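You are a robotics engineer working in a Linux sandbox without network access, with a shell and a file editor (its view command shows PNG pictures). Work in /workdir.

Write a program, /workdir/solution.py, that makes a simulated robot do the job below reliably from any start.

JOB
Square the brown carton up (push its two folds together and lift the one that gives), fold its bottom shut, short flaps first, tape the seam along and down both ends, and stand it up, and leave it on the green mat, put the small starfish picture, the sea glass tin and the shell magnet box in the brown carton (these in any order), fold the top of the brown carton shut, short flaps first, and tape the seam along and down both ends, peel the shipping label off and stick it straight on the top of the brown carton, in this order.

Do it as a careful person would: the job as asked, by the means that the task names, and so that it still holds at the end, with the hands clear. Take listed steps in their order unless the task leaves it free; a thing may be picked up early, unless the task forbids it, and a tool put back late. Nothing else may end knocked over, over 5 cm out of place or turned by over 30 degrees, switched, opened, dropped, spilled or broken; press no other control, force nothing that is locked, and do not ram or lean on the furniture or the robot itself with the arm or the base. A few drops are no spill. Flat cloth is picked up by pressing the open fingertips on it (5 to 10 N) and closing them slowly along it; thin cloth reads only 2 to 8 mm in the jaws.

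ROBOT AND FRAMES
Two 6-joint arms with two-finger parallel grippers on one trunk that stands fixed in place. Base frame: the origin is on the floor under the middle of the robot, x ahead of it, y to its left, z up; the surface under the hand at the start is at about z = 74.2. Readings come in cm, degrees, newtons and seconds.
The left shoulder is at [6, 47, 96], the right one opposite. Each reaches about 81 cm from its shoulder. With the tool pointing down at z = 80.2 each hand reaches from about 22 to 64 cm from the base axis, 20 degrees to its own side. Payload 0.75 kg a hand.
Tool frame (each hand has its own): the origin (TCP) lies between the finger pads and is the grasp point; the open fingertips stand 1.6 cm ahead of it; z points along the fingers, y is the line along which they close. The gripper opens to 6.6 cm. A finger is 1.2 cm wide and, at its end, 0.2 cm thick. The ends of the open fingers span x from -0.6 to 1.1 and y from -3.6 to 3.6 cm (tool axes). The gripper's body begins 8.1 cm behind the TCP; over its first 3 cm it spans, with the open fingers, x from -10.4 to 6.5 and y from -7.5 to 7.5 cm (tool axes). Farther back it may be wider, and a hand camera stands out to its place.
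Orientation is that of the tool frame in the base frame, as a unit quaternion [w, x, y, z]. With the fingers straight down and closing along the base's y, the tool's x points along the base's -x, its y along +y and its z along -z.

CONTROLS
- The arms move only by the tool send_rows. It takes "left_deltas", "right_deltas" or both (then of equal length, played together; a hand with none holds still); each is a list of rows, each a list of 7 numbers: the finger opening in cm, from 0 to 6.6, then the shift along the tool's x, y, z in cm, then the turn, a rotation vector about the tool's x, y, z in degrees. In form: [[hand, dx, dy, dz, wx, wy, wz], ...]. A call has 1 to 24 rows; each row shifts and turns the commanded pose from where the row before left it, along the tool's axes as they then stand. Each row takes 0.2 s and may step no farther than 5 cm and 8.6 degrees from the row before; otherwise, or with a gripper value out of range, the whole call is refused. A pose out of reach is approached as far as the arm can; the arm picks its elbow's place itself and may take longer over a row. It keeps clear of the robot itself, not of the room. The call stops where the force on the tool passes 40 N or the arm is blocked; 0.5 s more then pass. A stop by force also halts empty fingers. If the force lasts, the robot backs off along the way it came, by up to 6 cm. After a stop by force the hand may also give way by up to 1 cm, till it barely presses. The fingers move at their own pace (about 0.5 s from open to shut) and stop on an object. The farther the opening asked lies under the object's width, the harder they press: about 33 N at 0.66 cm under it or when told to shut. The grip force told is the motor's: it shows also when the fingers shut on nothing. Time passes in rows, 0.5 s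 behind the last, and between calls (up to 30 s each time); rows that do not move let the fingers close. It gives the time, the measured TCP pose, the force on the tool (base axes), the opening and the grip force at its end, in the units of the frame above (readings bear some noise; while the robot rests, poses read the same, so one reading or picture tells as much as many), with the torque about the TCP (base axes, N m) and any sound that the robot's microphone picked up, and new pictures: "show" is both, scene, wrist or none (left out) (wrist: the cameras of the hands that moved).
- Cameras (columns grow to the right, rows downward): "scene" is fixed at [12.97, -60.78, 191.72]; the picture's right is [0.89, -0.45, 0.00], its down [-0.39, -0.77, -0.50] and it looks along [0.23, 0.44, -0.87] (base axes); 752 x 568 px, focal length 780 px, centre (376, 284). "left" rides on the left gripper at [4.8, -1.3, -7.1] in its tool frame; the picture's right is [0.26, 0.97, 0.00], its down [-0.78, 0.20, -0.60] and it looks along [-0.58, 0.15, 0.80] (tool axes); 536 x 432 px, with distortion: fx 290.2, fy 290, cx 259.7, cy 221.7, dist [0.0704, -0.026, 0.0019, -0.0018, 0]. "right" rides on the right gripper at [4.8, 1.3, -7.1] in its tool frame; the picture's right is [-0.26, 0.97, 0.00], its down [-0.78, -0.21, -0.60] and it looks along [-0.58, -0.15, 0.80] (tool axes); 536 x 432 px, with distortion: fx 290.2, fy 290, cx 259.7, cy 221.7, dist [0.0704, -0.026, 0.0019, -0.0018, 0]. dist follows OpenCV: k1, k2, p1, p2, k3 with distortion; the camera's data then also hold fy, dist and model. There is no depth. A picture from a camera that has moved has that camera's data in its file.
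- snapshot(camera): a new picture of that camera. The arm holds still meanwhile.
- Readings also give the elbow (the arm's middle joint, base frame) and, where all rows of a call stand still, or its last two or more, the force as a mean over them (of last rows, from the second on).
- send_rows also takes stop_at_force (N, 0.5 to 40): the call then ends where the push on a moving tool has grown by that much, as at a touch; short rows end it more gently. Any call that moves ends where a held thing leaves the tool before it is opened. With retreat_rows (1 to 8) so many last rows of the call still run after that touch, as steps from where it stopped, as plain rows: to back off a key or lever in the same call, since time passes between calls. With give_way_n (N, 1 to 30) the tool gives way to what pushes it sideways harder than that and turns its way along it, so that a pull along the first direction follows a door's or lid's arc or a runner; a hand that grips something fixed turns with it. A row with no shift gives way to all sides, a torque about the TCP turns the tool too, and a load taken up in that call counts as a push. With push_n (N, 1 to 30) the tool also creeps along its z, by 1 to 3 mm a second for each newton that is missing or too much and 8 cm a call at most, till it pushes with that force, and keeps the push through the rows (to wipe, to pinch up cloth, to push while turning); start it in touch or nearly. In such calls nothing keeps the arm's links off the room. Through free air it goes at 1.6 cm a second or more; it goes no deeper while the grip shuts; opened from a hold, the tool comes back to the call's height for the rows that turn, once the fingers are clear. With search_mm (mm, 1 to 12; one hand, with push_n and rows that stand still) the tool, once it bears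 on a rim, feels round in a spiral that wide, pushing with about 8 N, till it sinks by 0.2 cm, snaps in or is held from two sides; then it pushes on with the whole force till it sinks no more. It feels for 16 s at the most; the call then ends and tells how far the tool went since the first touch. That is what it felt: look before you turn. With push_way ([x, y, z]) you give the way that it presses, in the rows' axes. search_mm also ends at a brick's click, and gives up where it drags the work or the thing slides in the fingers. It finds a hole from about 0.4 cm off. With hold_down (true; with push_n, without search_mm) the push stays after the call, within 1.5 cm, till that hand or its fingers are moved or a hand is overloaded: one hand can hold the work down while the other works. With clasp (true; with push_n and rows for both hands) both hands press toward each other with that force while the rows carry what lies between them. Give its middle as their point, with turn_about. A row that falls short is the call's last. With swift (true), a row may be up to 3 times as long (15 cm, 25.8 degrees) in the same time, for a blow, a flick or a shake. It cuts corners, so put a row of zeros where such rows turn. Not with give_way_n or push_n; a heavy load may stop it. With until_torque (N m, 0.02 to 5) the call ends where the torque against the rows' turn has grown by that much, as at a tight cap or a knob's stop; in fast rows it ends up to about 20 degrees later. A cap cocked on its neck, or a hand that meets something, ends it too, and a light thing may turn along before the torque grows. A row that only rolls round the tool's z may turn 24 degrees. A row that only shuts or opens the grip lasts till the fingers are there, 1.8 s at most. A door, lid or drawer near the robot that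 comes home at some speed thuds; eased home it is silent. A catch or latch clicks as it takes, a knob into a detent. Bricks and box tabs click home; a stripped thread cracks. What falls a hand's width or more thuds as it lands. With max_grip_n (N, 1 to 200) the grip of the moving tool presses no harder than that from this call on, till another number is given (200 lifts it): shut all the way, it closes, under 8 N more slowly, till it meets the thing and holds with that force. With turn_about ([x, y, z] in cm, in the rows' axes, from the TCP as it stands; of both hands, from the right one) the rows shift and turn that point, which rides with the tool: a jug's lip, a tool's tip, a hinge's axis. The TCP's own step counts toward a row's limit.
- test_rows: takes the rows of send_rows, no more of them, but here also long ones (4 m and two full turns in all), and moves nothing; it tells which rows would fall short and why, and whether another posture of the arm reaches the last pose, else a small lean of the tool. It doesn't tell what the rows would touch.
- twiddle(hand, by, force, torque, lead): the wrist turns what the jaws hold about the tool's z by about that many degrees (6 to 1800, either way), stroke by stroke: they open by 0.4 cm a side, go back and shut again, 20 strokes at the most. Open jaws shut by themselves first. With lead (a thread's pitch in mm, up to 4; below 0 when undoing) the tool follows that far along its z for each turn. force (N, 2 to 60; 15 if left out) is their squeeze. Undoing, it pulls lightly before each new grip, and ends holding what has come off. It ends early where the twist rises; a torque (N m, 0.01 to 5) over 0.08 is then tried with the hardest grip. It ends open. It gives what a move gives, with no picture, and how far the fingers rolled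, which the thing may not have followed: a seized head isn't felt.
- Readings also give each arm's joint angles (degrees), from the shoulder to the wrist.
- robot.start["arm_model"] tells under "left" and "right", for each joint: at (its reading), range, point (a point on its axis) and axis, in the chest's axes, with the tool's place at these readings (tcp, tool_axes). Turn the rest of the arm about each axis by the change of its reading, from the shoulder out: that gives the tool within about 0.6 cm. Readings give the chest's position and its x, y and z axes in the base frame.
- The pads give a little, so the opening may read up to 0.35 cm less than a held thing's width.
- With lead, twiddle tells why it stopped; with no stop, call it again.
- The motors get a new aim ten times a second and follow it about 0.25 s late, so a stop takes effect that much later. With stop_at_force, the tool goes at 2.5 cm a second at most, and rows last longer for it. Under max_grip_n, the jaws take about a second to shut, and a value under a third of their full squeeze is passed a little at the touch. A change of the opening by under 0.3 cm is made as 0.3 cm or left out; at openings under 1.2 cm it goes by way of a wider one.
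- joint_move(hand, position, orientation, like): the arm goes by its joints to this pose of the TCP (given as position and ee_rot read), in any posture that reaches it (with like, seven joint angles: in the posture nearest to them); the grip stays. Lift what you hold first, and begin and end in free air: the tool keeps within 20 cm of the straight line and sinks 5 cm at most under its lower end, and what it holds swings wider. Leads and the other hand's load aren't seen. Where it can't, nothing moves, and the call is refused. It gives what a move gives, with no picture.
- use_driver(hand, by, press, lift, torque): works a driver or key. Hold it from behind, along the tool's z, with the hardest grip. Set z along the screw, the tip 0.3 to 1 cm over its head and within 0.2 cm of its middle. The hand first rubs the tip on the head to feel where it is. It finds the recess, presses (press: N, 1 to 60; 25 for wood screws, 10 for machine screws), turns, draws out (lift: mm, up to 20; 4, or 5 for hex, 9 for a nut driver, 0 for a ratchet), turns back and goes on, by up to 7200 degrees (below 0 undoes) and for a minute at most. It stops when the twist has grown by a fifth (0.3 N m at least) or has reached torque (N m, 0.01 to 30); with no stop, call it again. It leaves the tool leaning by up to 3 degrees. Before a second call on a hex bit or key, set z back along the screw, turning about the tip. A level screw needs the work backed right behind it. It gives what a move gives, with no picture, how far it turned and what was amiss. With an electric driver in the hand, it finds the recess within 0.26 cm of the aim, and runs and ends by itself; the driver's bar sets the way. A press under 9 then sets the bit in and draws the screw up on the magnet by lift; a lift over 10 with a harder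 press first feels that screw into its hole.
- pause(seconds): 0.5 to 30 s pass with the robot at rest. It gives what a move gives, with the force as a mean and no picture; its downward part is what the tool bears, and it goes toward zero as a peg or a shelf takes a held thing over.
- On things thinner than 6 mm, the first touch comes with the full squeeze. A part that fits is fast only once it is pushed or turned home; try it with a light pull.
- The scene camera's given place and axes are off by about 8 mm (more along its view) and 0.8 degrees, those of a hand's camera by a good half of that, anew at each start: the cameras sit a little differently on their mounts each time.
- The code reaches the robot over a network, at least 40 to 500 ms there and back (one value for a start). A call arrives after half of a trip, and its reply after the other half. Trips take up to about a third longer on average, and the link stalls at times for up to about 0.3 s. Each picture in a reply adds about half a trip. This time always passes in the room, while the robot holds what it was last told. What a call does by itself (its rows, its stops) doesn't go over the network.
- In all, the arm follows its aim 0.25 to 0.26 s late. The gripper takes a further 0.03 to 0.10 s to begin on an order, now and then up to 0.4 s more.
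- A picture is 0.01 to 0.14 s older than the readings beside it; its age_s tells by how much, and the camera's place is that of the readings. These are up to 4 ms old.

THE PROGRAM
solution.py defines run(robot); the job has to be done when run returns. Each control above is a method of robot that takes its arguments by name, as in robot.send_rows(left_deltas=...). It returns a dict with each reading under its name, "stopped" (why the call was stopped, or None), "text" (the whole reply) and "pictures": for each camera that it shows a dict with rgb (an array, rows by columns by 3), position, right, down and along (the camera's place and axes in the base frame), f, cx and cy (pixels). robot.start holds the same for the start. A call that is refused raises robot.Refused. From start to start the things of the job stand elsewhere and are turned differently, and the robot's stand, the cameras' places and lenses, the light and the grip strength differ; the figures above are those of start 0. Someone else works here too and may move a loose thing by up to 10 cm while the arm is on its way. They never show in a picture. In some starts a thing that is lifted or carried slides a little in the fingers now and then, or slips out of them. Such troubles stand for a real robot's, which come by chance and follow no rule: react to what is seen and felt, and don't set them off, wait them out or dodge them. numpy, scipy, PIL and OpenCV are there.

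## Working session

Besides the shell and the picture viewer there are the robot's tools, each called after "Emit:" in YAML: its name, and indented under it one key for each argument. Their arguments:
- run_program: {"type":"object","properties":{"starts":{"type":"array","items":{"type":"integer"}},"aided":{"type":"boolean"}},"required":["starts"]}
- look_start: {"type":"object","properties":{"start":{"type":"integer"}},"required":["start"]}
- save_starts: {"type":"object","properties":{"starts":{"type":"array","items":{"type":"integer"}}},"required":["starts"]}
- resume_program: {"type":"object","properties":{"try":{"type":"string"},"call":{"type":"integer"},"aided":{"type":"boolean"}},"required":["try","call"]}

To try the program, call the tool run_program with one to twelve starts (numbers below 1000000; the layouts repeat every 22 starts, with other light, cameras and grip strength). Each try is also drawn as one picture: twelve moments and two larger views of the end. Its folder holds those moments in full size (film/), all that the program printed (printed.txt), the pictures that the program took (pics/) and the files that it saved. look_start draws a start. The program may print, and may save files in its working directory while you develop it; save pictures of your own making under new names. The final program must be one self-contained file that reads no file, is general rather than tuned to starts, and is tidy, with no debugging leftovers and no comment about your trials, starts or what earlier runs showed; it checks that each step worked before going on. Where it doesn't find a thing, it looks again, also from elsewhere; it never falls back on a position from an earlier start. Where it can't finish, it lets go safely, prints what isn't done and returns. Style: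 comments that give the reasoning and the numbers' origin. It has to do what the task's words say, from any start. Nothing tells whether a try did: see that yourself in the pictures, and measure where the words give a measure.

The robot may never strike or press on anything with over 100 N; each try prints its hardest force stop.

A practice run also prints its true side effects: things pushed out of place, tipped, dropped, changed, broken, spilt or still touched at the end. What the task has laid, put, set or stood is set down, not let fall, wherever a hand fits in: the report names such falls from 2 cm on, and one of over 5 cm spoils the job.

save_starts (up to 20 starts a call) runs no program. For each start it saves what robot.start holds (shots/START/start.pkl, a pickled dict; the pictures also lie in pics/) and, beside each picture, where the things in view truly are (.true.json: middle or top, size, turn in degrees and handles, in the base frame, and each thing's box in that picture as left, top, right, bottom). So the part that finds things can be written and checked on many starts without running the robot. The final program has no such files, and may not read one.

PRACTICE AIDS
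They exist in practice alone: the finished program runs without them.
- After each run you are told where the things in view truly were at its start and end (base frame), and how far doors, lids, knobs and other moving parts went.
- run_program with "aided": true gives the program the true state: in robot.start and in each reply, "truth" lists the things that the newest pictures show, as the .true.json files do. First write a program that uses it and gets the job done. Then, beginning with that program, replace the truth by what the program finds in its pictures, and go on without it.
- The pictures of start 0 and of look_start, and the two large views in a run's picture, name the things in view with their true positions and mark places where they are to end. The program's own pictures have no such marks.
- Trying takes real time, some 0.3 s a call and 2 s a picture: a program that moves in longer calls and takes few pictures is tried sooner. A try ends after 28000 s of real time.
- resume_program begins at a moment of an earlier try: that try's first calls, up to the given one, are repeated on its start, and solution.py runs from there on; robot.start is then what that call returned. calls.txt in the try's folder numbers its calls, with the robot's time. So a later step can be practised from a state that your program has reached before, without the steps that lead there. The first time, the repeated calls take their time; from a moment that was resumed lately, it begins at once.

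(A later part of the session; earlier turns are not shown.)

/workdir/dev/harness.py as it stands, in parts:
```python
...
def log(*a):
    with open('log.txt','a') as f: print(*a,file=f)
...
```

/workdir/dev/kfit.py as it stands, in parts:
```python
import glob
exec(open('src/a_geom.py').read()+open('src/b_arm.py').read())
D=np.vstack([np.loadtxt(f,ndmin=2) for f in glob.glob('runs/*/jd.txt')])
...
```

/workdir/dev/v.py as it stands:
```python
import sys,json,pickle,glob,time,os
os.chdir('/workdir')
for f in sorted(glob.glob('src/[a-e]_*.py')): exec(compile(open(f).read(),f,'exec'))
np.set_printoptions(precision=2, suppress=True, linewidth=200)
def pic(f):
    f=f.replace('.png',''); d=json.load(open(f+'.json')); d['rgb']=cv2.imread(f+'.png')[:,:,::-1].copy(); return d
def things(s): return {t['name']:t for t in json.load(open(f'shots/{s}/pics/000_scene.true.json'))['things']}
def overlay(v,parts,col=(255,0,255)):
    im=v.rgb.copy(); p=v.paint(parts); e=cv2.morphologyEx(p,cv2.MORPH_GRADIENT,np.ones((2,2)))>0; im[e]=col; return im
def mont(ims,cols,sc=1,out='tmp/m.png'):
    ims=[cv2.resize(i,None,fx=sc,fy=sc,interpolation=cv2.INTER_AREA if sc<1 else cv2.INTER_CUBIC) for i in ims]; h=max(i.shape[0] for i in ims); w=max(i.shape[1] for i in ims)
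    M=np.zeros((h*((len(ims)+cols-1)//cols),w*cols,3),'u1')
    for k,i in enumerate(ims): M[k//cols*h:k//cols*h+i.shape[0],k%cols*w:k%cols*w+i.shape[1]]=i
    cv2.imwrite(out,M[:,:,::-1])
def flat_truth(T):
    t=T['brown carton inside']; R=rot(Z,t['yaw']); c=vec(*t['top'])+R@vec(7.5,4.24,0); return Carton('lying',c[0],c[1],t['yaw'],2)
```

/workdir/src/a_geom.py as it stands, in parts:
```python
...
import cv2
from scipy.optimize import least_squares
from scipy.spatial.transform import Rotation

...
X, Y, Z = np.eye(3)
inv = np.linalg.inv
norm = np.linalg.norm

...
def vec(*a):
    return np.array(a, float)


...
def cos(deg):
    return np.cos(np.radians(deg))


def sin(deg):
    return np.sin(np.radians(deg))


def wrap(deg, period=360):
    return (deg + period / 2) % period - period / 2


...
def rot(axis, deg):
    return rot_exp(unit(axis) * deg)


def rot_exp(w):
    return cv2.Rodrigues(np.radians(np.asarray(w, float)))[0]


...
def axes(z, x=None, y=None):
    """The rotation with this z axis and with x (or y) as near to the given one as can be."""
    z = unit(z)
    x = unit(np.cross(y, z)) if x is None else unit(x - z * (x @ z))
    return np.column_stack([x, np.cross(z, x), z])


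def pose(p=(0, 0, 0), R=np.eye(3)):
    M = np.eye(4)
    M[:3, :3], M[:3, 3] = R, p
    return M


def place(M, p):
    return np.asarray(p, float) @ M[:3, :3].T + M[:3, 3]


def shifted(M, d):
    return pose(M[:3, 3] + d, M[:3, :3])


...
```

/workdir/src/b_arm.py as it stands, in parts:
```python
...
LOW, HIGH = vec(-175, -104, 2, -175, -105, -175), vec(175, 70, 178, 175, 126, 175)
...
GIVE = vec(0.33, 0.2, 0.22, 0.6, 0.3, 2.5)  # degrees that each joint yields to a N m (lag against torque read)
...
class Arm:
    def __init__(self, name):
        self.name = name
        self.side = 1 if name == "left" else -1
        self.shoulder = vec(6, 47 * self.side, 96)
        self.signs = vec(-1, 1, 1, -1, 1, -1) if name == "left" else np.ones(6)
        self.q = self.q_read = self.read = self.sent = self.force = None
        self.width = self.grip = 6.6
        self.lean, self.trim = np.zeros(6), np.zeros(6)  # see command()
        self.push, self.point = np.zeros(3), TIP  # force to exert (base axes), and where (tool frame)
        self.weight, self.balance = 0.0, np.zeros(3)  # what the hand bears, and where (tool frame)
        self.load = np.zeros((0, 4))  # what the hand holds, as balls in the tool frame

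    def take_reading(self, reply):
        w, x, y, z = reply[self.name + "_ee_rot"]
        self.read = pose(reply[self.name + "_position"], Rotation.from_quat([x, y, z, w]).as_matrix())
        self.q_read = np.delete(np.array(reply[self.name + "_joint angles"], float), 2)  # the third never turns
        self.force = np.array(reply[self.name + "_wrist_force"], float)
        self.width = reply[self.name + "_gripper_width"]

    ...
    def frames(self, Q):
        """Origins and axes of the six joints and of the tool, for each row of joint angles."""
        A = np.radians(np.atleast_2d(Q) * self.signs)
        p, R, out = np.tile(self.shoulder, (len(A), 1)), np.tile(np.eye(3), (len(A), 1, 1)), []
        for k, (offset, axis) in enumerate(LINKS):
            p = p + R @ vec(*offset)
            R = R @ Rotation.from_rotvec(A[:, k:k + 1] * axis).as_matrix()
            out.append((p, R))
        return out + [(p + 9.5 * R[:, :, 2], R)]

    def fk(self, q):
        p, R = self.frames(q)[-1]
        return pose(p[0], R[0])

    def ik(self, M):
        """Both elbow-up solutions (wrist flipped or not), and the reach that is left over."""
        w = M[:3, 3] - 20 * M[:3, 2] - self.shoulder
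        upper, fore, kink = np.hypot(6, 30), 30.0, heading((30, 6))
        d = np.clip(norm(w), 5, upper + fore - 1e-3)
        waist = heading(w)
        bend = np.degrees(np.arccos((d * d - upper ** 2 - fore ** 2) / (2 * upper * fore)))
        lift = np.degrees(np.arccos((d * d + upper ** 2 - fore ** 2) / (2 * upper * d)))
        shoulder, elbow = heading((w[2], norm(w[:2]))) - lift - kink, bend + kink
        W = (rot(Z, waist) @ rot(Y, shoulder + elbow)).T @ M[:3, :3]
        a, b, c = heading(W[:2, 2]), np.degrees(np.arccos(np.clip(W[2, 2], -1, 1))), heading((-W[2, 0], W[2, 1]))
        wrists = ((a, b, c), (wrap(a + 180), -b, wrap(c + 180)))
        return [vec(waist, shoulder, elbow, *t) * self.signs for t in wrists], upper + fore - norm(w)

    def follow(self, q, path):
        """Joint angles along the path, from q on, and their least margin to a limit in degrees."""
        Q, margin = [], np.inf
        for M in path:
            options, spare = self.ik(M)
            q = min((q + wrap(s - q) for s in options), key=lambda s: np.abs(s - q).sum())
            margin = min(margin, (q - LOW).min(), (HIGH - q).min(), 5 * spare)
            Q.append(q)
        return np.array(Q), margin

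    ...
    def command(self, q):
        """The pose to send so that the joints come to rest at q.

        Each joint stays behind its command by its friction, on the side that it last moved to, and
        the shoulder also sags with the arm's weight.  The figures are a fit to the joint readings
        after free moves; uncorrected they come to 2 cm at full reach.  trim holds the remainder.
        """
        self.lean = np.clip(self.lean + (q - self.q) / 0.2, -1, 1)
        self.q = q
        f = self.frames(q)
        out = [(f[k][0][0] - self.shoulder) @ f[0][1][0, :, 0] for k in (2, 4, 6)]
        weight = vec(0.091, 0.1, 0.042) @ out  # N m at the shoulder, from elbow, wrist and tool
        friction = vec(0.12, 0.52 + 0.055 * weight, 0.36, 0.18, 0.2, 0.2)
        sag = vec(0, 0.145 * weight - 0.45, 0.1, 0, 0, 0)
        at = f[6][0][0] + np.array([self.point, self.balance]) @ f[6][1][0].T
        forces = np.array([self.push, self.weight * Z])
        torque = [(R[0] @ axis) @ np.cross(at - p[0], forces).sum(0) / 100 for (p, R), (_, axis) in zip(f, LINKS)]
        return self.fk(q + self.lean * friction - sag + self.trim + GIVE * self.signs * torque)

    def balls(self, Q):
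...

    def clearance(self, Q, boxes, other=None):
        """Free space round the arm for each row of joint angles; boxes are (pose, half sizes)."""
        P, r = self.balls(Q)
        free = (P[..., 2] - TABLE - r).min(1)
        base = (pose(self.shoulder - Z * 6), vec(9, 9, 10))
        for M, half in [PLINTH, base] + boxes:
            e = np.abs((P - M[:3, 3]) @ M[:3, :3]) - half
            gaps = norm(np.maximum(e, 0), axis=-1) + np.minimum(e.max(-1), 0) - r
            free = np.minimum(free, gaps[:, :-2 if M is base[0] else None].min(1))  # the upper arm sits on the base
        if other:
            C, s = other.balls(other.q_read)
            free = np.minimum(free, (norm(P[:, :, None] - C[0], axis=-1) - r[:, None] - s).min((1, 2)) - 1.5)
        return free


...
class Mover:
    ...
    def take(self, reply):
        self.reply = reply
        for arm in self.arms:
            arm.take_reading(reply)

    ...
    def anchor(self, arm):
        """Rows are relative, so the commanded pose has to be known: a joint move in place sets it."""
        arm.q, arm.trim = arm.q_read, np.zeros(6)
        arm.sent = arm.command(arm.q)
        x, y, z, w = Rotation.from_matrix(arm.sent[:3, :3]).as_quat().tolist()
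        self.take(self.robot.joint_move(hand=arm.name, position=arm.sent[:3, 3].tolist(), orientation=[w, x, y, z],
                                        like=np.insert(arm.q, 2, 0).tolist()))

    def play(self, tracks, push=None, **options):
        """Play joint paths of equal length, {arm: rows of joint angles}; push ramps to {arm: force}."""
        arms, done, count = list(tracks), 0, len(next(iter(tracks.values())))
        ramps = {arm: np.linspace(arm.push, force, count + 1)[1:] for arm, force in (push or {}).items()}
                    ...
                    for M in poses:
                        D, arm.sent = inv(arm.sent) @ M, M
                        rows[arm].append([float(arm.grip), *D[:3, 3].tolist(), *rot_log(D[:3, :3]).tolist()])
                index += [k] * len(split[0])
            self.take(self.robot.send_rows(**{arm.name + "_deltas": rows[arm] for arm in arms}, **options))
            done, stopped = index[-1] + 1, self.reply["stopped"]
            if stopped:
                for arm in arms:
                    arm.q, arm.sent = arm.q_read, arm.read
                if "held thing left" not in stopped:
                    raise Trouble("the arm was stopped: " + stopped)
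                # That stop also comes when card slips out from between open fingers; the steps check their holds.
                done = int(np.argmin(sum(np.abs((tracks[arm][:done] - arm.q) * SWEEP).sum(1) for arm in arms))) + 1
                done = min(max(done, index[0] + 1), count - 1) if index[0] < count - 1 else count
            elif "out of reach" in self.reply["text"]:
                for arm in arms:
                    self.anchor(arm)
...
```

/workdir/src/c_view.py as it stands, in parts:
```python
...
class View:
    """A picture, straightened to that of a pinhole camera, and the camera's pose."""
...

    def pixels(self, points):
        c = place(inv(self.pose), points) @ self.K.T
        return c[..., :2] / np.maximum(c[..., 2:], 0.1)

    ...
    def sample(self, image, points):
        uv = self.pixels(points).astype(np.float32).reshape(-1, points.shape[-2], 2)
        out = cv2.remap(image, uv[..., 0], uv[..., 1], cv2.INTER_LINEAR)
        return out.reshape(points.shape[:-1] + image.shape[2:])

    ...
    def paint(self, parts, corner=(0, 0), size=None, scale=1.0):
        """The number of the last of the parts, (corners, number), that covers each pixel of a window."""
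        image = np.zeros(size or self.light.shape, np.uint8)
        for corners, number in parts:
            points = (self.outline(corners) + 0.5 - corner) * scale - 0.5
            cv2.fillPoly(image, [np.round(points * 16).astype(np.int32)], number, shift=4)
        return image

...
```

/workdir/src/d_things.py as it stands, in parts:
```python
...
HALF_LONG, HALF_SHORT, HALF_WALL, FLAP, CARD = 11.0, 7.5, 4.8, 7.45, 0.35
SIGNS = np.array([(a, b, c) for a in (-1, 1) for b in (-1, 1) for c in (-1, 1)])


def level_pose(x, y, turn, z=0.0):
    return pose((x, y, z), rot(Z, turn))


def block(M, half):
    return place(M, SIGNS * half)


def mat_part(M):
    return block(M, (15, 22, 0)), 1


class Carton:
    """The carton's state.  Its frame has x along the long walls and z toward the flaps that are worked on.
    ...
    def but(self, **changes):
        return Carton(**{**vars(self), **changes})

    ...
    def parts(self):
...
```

```bash
cd /workdir
python3 - <<'E'
s=open('src/b_arm.py').read()
def rep(a,b):
    global s
    assert s.count(a)==1,(a,s.count(a)); s=s.replace(a,b)
rep('''        self.q = self.q_read = self.read = self.sent = self.force = None
''','''        self.camera = pose((4.8, -1.27 * self.side, -7.13), axes((-0.577, 0.153 * self.side, 0.802),
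                                                                 x=vec(0.257 * self.side, 0.966, 0)))
        self.adjust(np.zeros(16))
        self.q = self.q_read = self.read = self.motors = self.told = self.sent = self.force = None
''')
rep('''    def take_reading(self, reply):
        w, x, y, z = reply[self.name + "_ee_rot"]
        self.read = pose(reply[self.name + "_position"], Rotation.from_quat([x, y, z, w]).as_matrix())
        self.q_read = np.delete(np.array(reply[self.name + "_joint angles"], float), 2)  # the third never turns
''','''    def adjust(self, errors):
        """Take on the calibration: what the joints' zeros, the shoulder and the camera's seat are off by."""
        self.zero = errors[:6]
        self.base = pose(self.shoulder + errors[6:9], rot_exp((*errors[9:11], 0)))
        self.mount = pose(errors[11:14], rot_exp((*errors[14:], 0))) @ self.camera

    def take_reading(self, reply):
        w, x, y, z = reply[self.name + "_ee_rot"]
        self.told = pose(reply[self.name + "_position"], Rotation.from_quat([x, y, z, w]).as_matrix())
        self.motors = np.delete(np.array(reply[self.name + "_joint angles"], float), 2)  # the third never turns
        self.q_read = self.motors + self.zero
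        self.read = self.fk(self.q_read)
''')
rep('''p, R, out = np.tile(self.shoulder, (len(A), 1)), np.tile(np.eye(3), (len(A), 1, 1)), []''','''p, R, out = np.tile(self.base[:3, 3], (len(A), 1)), np.tile(self.base[:3, :3], (len(A), 1, 1)), []''')
rep('''        w = M[:3, 3] - 20 * M[:3, 2] - self.shoulder
''','''        M = inv(self.base) @ M
        w = M[:3, 3] - 20 * M[:3, 2]
''')
rep('''(q - LOW).min(), (HIGH - q).min()''','''(q - self.zero - LOW).min(), (HIGH - q + self.zero).min()''')
rep('''        return self.fk(q + self.lean * friction - sag + self.trim + GIVE * self.signs * torque)
''','''        motors = q - self.zero + self.lean * friction - sag + self.trim + GIVE * self.signs * torque
        return pose(self.shoulder) @ inv(self.base) @ self.fk(motors)
''')
rep('''        self.take(self.robot.joint_move(hand=arm.name, position=arm.sent[:3, 3].tolist(), orientation=[w, x, y, z],
                                        like=np.insert(arm.q, 2, 0).tolist()))
''','''        try:
            self.take(self.robot.joint_move(hand=arm.name, position=arm.sent[:3, 3].tolist(), orientation=[w, x, y, z],
                                            like=np.insert(arm.motors, 2, 0).tolist()))
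        except self.robot.Refused:
            arm.sent = arm.told
''')
rep('''arm.q, arm.sent = arm.q_read, arm.read''','''arm.q, arm.sent = arm.q_read, arm.told''')
open('src/b_arm.py','w').write(s)
E
python3 - <<'E'
exec(open('/workdir/dev/v.py').read())
for n in('left','right'):
    Cs=[]
    for s in range(20):
        p=pickle.load(open(f'shots/{s}/start.pkl','rb')); a=Arm(n); a.take_reading(p); Cs.append(inv(a.told)@View(p['pictures'][n]).pose)
    print(np.mean(Cs,0)[:3].round(3).tolist(),np.std(Cs,0).max())
E
cat > src/e_calib.py <<'E'
# ----------------------------------------------------------------------------
# Calibration.  The hands lie degrees off their readings because the joints'
# zeros are off.  The mat's 2 cm grid shows where a hand's camera truly is, so a
# few pictures of it give those errors, and with them the hands' places to 1 mm.
# ----------------------------------------------------------------------------
ARM_DOUBT = vec(1, 0.5, 0.5, 2.5, 1.8, 2.5, 0.6, 0.3, 0.25, 0.3, 0.3, 0.4, 0.4, 0.25, 0.4, 0.4)  # for Arm.adjust
MAT_DOUBT = vec(2, 2, 1)


def read_grid(view, mat):
    """Rays to the grid's lines, the axis across each line and its place on that axis; None if unclear."""
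    shade = cv2.GaussianBlur(np.log(view.rgb[..., 0].astype(np.float32) + 8), (0, 0), 0.8)
    green = cv2.morphologyEx(np.float32(view.green > 0.5), cv2.MORPH_CLOSE, np.ones((9, 9)))
    slope = cv2.Sobel(shade, -1, 1, 0) + 1j * cv2.Sobel(shade, -1, 0, 1)
    real, imaginary, total = (cv2.GaussianBlur(np.float32(a), (0, 0), 2)
                              for a in ((slope ** 2).real, (slope ** 2).imag, abs(slope) ** 2))
    on_line = (cv2.morphologyEx(shade, cv2.MORPH_TOPHAT, np.ones((7, 7))) > 0.2) & (np.hypot(real, imaginary) > 0.8 * total)
    row, column = np.nonzero(on_line & (cv2.erode(green, np.ones((7, 7))) > 0))
    if len(row) < 500:
        return None
    some = np.linspace(0, len(row) - 1, 1500).astype(int)
    row, column, each = row[some], column[some], np.arange(len(some))
    angle = np.arctan2(imaginary[row, column], real[row, column]) / 2
    rays = np.column_stack([column, row, np.ones(len(row))]) @ inv(view.K).T
    normals = np.cross(rays, np.column_stack([-np.sin(angle), np.cos(angle), 0 * angle]))
    normals /= norm(normals, axis=1)[:, None]

    # The lines' directions give the camera's turn, their spacing its height and their phase its place in a cell.
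    guess = inv(mat) @ view.pose
    R = guess[:3, :3]
    for scale in (0.1, 0.03):
        across = 1 - np.abs(normals @ R.T)[:, :2].argmin(1)
        R = rot_exp(least_squares(lambda w: np.append((normals @ (rot_exp(w) @ R).T)[each, 1 - across], w / 300),
                                  np.zeros(3), loss="cauchy", f_scale=scale).x) @ R
    down = rays @ R.T
    offsets, heights = down[each, across] / -down[:, 2], guess[2, 3] + np.arange(-2.5, 2.5, 0.04)
    waves = np.array([[np.exp(1j * np.pi * h * offsets[across == k]).sum() for k in (0, 1)] for h in heights])
    best = np.abs(waves).sum(1).argmax()
    first = vec(*(guess[:2, 3] + wrap(-np.angle(waves[best]) / np.pi - guess[:2, 3], 2)), heights[best], 0, 0, 0)

    def camera(p):
        return pose(p[:3], rot_exp(p[3:]) @ R)

    def misses(p):
        at, pixel = on_grid(camera(p), rays, across)
        return wrap(at, 2) / pixel

    fit = least_squares(misses, first, loss="cauchy", f_scale=1.5)
    good = np.abs(fit.fun) < 2.5
    if good.mean() < 0.8 or min((across[good] == k).sum() for k in (0, 1)) < 150:
        return None

    # Which cell it is, the mat's edges tell: no green outside them, and no bare table inside.
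    wrong = {}
    for cell in [(dx, dy, 0) for dx in range(-6, 7, 2) for dy in range(-6, 7, 2)]:
        inside = view.paint([mat_part(view.pose @ inv(pose(cell) @ camera(fit.x)))]) > 0
        bare = (green == 0) & (view.card == 0) & (view.clear > 0)
        wrong[cell] = (~inside & (green > 0)).sum() + (inside & bare).sum() + 20 * norm(cell)
    at, _ = on_grid(pose(min(wrong, key=wrong.get)) @ camera(fit.x), rays, across)
    return rays[good][::4], across[good][::4], 2 * np.round(at[good][::4] / 2)


def on_grid(camera, rays, across):
    """Where rays meet the mat, on the given axes, and the size of a pixel there."""
    down = rays @ camera[:3, :3].T
    far = -camera[2, 3] / down[:, 2]
    return camera[across, 3] + far * down[np.arange(len(rays)), across], far / 290


def calibrate(arms, sightings, mat):
    """Adjust the arms to sightings, (arm, motors, *read_grid()); returns the mat's pose and those that fit."""
    def apply(p):
        for arm, errors in zip(arms, p[3:].reshape(2, -1)):
            arm.adjust(errors * ARM_DOUBT)
        x, y, turn = p[:3] * MAT_DOUBT
        return mat @ level_pose(x, y, turn)

    def misses(p):
        to_mat, out = inv(apply(p)), []
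        for arm, motors, rays, across, lines in sightings:
            at, pixel = on_grid(to_mat @ arm.fk(motors + arm.zero) @ arm.mount, rays, across)
            out.append((at - lines) / pixel)
        return out

    while True:
        # A picture's pixels share their errors, so each counts as uncertain by 4 px.
        p = least_squares(lambda p: np.concatenate([np.concatenate(misses(p)) / 4, p]), np.zeros(35), loss="soft_l1").x
        rough = [np.abs(m).mean() for m in misses(p)]
        if max(rough) < 1.6 or len(sightings) < 4:
            return apply(p), sightings
        sightings = [s for s, r in zip(sightings, rough) if r < max(rough)]


E
cat > tmp/t2.py <<'E'
exec(open('/workdir/dev/v.py').read())
D=pickle.load(open('tmp/cal.pkl','rb'))
for s in (2,9,19):
    rec,tr=pickle.load(open(f'runs/042_start{s}/rec.pkl','rb')); true=pose(tr['green mat']['top']); mat=true@level_pose(1.8,-1.5,0.8)
    m=true[:3,3]; C=Carton('lying',m[0],m[1]-3,-93,2); arms=[Arm('left'),Arm('right')]; S=[]; t0=time.time()
    for (tag,name,p,read,q,lean),d in zip(rec,[x for x in D if x[0]==s]):
        if tag!='mat': continue
        a=arms[name=='right']; v=View(p); tv=View(p); tv.pose=d[6]@inv(read)@v.pose; cover=tv.paint(C.parts())>0
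        p['rgb']=p['rgb'].copy(); v.rgb[cover]=(180,140,100); v.green[cover]=0; v.card[cover]=1; v.pose=a.fk(q)@a.mount; v.clear*=(v.light>90)|(v.green>0)
        g=read_grid(v,mat)
        if g: S.append((a,q,*g))
    print(s,'usable',[sum(x[0] is a for x in S) for a in arms],time.time()-t0)
    for k in (0,1):
        sub=[x for a in arms for x in [y for y in S if y[0] is a][k*5:k*5+5]]; t0=time.time()
        M,kept=calibrate(arms,sub,mat); out=''
        for a in arms:
            e=np.array([((true@inv(M)@a.fk(d[3]+a.zero)@a.mount@inv(a.camera))-d[6])[:3,3] for d in D if d[0]==s and d[1]==a.name]); e=norm(e,axis=1); out+=' err med %.2f 90%% %.2f'%(np.median(e),np.percentile(e,90))+' zero %s cam %s'%(a.zero.round(1),(a.mount-a.camera)[:3,3].round(1))
        print('  kept',len(kept),len(sub),(M-true)[:2,3],out,'%.1fs'%(time.time()-t0))
E
python3 tmp/t2.py | sed 's/  */ /g; s/\[ /[/g'
```

```text
[[0.256, -0.776, -0.577, 4.8], [0.967, 0.206, 0.152, -1.26], [0.0, -0.597, 0.803, -7.139]] 0.04445008314096472
[[-0.256, -0.776, -0.577, 4.806], [0.967, -0.206, -0.153, 1.268], [-0.0, -0.597, 0.802, -7.14]] 0.02642839487714478
Still running in the background as job /tmp/bash_jobs.1000/3368bb1535c7 (pid 5312).
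```

```bash
kill -- -$(cat /tmp/bash_jobs.1000/3368bb1535c7/pid); cd /workdir; sed -i 's/for s in (2,9,19):/for s in (2,):/' tmp/t2.py; cat > tmp/prof.py <<'E'
import faulthandler; faulthandler.dump_traceback_later(40,exit=True)
exec(open('/workdir/tmp/t2.py').read())
E
timeout 60 python3 -u tmp/prof.py 2>&1 | tail -20 | cut -c1-200
```

```text
2 usable [19, 12] 4.811100959777832
Timeout (0:00:40)!
Thread 0x00007f8a4ef28780 (most recent call first):
  File "src/b_arm.py", line 59 in frames
  File "src/b_arm.py", line 64 in fk
  File "src/e_calib.py", line 81 in misses
  File "src/e_calib.py", line 87 in <lambda>
  File "src/e_calib.py", line 87 in calibrate
  File "<string>", line 15 in <module>
  File "/workdir/tmp/prof.py", line 2 in <module>
```

```bash
cd /workdir && python3 - <<'E'
s=open('src/a_geom.py').read()
s=s.replace("from scipy.optimize import least_squares\n","")
s=s.rstrip('\n')+'''


def solve(misses, start, scale, rounds=8):
    """Gauss-Newton: the numbers that make the misses least, where misses far over scale count little."""
    p = vec(*start)
    for _ in range(rounds):
        now = misses(p)
        slopes = np.array([(misses(p + d) - now) / 1e-5 for d in 1e-5 * np.eye(len(p))])
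        weighted = slopes / (1 + (now / scale) ** 2)
        p = p - np.linalg.solve(weighted @ slopes.T + 1e-9 * np.eye(len(p)), weighted @ now)
    return p


'''
open('src/a_geom.py','w').write(s)
s=open('src/b_arm.py').read()
s=s.replace('''pose((4.8, -1.27 * self.side, -7.13), axes((-0.577, 0.153 * self.side, 0.802),
                                                                 x=vec(0.257 * self.side, 0.966, 0)))''','''pose((4.8, -1.26 * self.side, -7.14),
                           axes((-0.577, 0.153 * self.side, 0.802), x=vec(0.256 * self.side, 0.967, 0)))''')
open('src/b_arm.py','w').write(s.rstrip('\n')+'\n\n\n')
s=open('src/e_calib.py').read()
def rep(a,b):
    global s
    assert s.count(a)==1,(a,s.count(a)); s=s.replace(a,b)
rep('''rot_exp(least_squares(lambda w: np.append((normals @ (rot_exp(w) @ R).T)[each, 1 - across], w / 300),
                                  np.zeros(3), loss="cauchy", f_scale=scale).x) @ R''','''rot_exp(solve(lambda w: (normals @ (rot_exp(w) @ R).T)[each, 1 - across], np.zeros(3), scale)) @ R''')
rep('''    fit = least_squares(misses, first, loss="cauchy", f_scale=1.5)
    good = np.abs(fit.fun) < 2.5''','''    fit = solve(misses, first, 1.5, 15)
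    good = np.abs(misses(fit)) < 2.5''')
s=s.replace('fit.x','fit')
rep('''        p = least_squares(lambda p: np.concatenate([np.concatenate(misses(p)) / 4, p]), np.zeros(35), loss="soft_l1").x
''','''        p = solve(lambda p: np.concatenate([np.concatenate(misses(p)) / 4, p]), np.zeros(35), 5, 5)
''')
open('src/e_calib.py','w').write(s)
E
sed -i 's/for s in (2,):/for s in (2,9,19):/' tmp/t2.py; timeout 100 python3 -u tmp/t2.py 2>&1 | sed 's/  */ /g; s/\[ /[/g'
```

```text
2 usable [19, 11] 4.762773036956787
 kept 8 10 [-2.11 -0.34] err med 0.18 90% 0.25 zero [2.9 0. -0.2 -3.7 1.4 -0.1] cam [0.7 -0.3 -0.1] err med 2.43 90% 3.98 zero [3.9 -2.5 3.2 0.1 -2.2 2.8] cam [1.6 -1.9 -4.3] 0.7s
 kept 9 10 [1.17 0.5 ] err med 0.18 90% 0.30 zero [0.1 0.3 -0.3 -3.5 1.2 0.5] cam [0.8 -0.2 -0.2] err med 1.73 90% 3.40 zero [1.1 -0.8 2.8 -0.9 -2.2 -1.9] cam [-0.9 0.6 1.3] 0.5s
9 usable [18, 18] 4.901672124862671
 kept 8 10 [-0.67 0.99] err med 1.73 90% 2.73 zero [2.4 0. 1. -3. -1. 0.7] cam [-1.4 0.5 -0.7] err med 0.62 90% 0.86 zero [1.3 0.1 -0.6 0.6 -0. 1.8] cam [0.2 -0.3 0.3] 0.7s
 kept 8 10 [-1.38 0.66] err med 0.13 90% 0.22 zero [2.5 0.4 -0.4 -1.4 -0.9 -3.8] cam [-0.3 -0. -0.2] err med 1.44 90% 2.60 zero [2.9 2.8 -5.3 1.2 -0.8 9.1] cam [0.7 -0.8 1.1] 0.7s
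19 usable [20, 11] 3.704253911972046
 kept 6 10 [-1.39 -1.71] err med 0.34 90% 0.50 zero [0.8 0. 0.2 3. 0.5 -0.6] cam [0.1 0.1 -0.3] err med 2.16 90% 3.25 zero [3. -0.9 1.3 -6. 4.2 4.3] cam [-0.6 -0.7 -0.2] 1.0s
 kept 9 10 [-0.02 0.19] err med 1.52 90% 2.03 zero [-0.9 0.5 -1.6 3.9 -0.3 -2.4] cam [-0.9 0.2 -0.4] err med 0.99 90% 1.48 zero [0.5 1.4 -1.3 -3.1 2.5 1.7] cam [-0.8 -0.3 0.2] 0.5s
```

```bash
cd /workdir && python3 - <<'E'
def edit(f,*pairs):
    s=open(f).read()
    for a,b in pairs:
        assert s.count(a)==1,(f,a,s.count(a)); s=s.replace(a,b)
    open(f,'w').write(s)
import inspect
open('dev/ed.py','w').write('''def edit(f,*pairs):
    s=open(f).read()
    for a,b in pairs:
        assert s.count(a)==1,(f,a,s.count(a)); s=s.replace(a,b)
    open(f,'w').write(s)
''')
edit('src/d_things.py',('''SIGNS = np.array([(a, b, c) for a in (-1, 1) for b in (-1, 1) for c in (-1, 1)])
''',''),('''def level_pose(x, y, turn, z=0.0):
    return pose((x, y, z), rot(Z, turn))


def block(M, half):
    return place(M, SIGNS * half)


''',''))
edit('src/a_geom.py',('''inv = np.linalg.inv
''','''SIGNS = np.array([(a, b, c) for a in (-1, 1) for b in (-1, 1) for c in (-1, 1)])
inv = np.linalg.inv
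'''),('''def shifted(M, d):''','''def level_pose(x, y, turn, z=0.0):
    return pose((x, y, z), rot(Z, turn))


def block(M, half):
    return place(M, SIGNS * half)


def shifted(M, d):'''))
edit('src/b_arm.py',('''    def clearance(self''','''    def shape(self):
        """Corners of convex parts that cover the arm as it stands: the two fingers first."""
        f = [pose(p[0], R[0]) for p, R in self.frames(self.q_read)]
        fingers = [np.vstack([block(f[6] @ pose((0.25, s * (self.width / 2 + 0.15), 1.5)), (1.0, 0.4, 0.3)),
                              block(f[6] @ pose((0, s * (self.width / 2 + 1.5), -6)), (2.8, 2.0, 0.1))]) for s in (-1, 1)]
        hand = [block(f[6] @ pose((x, 0, z)), half) for x, z, half in
                ((0, -9.5, (3.5, 8, 3.5)), (-2, -11.5, (9.5, 3.5, 4)), (0, -18, (4, 4.5, 6)))]
        return fingers + hand + [np.vstack([block(f[a], 4.5), block(f[b], 5.5)]) for a, b in ((4, 2), (2, 1))]

    def clearance(self'''))
edit('src/c_view.py',('''    def pixels(self''','''    def hide(self, shapes):
        """Leave out what these parts of the robot may cover, except where it has a thing's colour."""
        coloured = np.maximum.reduce([self.card, self.green, self.blue, self.teal]) > 0.5
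        self.clear *= (self.paint([(corners, 1) for corners in shapes]) == 0) | coloured

    def pixels(self'''))
edit('src/e_calib.py',('def read_grid(view, mat):','def read_grid(view, mat, carton):'),
('''    # Which cell it is, the mat's edges tell: no green outside them, and no bare table inside.
    wrong = {}
    for cell in [(dx, dy, 0) for dx in range(-6, 7, 2) for dy in range(-6, 7, 2)]:
        inside = view.paint([mat_part(view.pose @ inv(pose(cell) @ camera(fit)))]) > 0
        bare = (green == 0) & (view.card == 0) & (view.clear > 0)
        wrong[cell] = (~inside & (green > 0)).sum() + (inside & bare).sum() + 20 * norm(cell)
    at, _ = on_grid(pose(min(wrong, key=wrong.get)) @ camera(fit), rays, across)
''','''    # Which cell it is, the edges of mat and carton tell.
    parts, wrong = [mat_part(mat), (np.vstack([corners for corners, _ in carton.parts()]), 2)], {}
    for cell in [(dx, dy, 0) for dx in range(-6, 7, 2) for dy in range(-6, 7, 2)]:
        view.pose = mat @ pose(cell) @ camera(fit)
        model = view.paint(parts)
        wrong[cell] = ((((model == 1) != (green > 0)) | (model == 2) & (view.card < 0.5)) * view.clear).sum()
    cell, second = sorted(wrong, key=wrong.get)[:2]
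    if wrong[second] < wrong[cell] + 1200:
        return None
    at, _ = on_grid(pose(cell) @ camera(fit), rays, across)
'''))
edit('tmp/t2.py',("v.clear*=(v.light>90)|(v.green>0)","a.q_read=q; v.hide(a.shape()[:2]); ims.append(overlay(v,[(c,1) for c in a.shape()[:2]]))"),("read_grid(v,mat)","read_grid(v,mat,Cn)"),("S=[];","S=[]; ims=[]; c=place(mat@inv(true),vec(C.x,C.y,0)); Cn=C.but(x=c[0]+0.2,y=c[1]-0.2,turn=-92.2);"))
open('tmp/t2.py','a').write("mont(ims[:2]+ims[-2:],4,0.6)\n")
E
timeout 100 python3 -u tmp/t2.py 2>&1 | sed 's/  */ /g; s/\[ /[/g'
```

```text
2 usable [17, 6] 4.827584743499756
 kept 10 10 [-0.1 0.85] err med 0.10 90% 0.16 zero [0.9 0.1 -0. -3.6 1.4 0.5] cam [0.8 -0.2 -0.2] err med 0.94 90% 1.13 zero [0.9 0.5 -0.4 -0.4 -2. -1.7] cam [-0.1 -0.4 0.4] 0.3s
 kept 6 6 [0.62 0.63] err med 0.17 90% 0.21 zero [0.3 0.1 -0.3 -3.7 1.4 0.3] cam [0.9 -0.1 -0.2] err med 0.40 90% 0.71 zero [0.3 -0.1 -0.1 -0.5 -2.1 -3.2] cam [0. -0. 0.] 0.2s
9 usable [16, 10] 4.983786106109619
 kept 9 10 [0.51 0.52] err med 1.11 90% 2.00 zero [-0.4 -0.8 -0.4 -1.9 -0. -5.2] cam [-0.8 0.5 -1.2] err med 0.27 90% 0.39 zero [-0.5 0.3 0.1 0.7 -0. 3.1] cam [-0. -0.5 -0.3] 0.5s
 kept 10 10 [0.47 0.04] err med 0.13 90% 0.30 zero [0.4 0.1 -0.5 -1.3 -0.9 -4.2] cam [-0.3 -0. -0.4] err med 0.19 90% 0.28 zero [0.1 -0. -0.4 0.6 -0. 3.4] cam [-0.1 -0.3 -0.1] 0.3s
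19 usable [18, 5] 4.034089088439941
 kept 10 10 [-0.45 -0.26] err med 0.21 90% 0.27 zero [-0.7 -0.2 0.6 2.7 0.4 -1.6] cam [-0.1 0. -0.2] err med 0.12 90% 0.16 zero [0.6 -0.1 -0. -2.9 2.5 1.3] cam [0.1 0.1 0. ] 0.2s
 kept 5 5 [-0.08 -0.2 ] err med 0.14 90% 0.21 zero [-0.9 0.2 0.1 2.7 0.5 -1.6] cam [-0.1 -0. -0.1] err med 1.08 90% 1.47 zero [0. 0. 0. 0. 0. 0.] cam [0. 0. 0.] 0.1s
```

View /workdir/tmp/m.png

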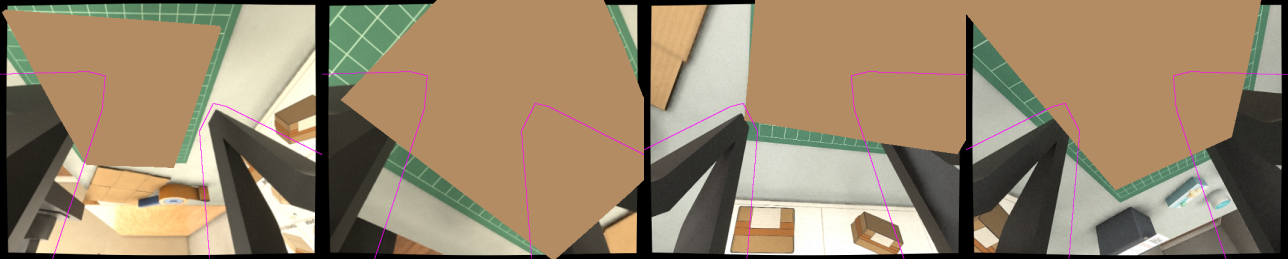

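```bash
cd /workdir && cat > tmp/t3.py <<'E'
exec(open('/workdir/dev/v.py').read())
ims=[]
for s in (7,10,12,14,2):
    rec,tr=pickle.load(open(f'runs/040_start{s}/rec.pkl','rb')); row=[]
    for n in ('small starfish picture','shell magnet box','sea glass tin'):
        r=[r for r in rec if r[0]==n][-1]; v=View(r[2]); t=tr[n]; M=level_pose(*t['centre'][:2],t['yaw'],t['foot_top_z'][1]-(0.7 if 'star' in n else 0))
        g=np.stack(np.meshgrid(np.arange(-7,7,0.1),np.arange(5,-5,-0.1),[0.]),-1)[:,:,0]; P=place(M,g)
        ims+=[v.sample(v.rgb,P),np.dstack([v.sample(v.card,P),v.sample(v.green,P),v.sample(v.teal,P)]).__mul__(255).astype('u1')]
mont(ims,6,1.6,'tmp/a.png')
mont([pic(sorted(glob.glob(f'runs/040_start{s}/pics/*scene.png'))[1])['rgb'] for s in (10,12,13,14)],4,0.45,'tmp/b.png')
a,b=cv2.imread('tmp/a.png'),cv2.imread('tmp/b.png'); cv2.imwrite('tmp/m.png',np.vstack([a,b[:,:a.shape[1]]]))
E
timeout 100 python3 tmp/t3.py
```

```text
(no output)
```

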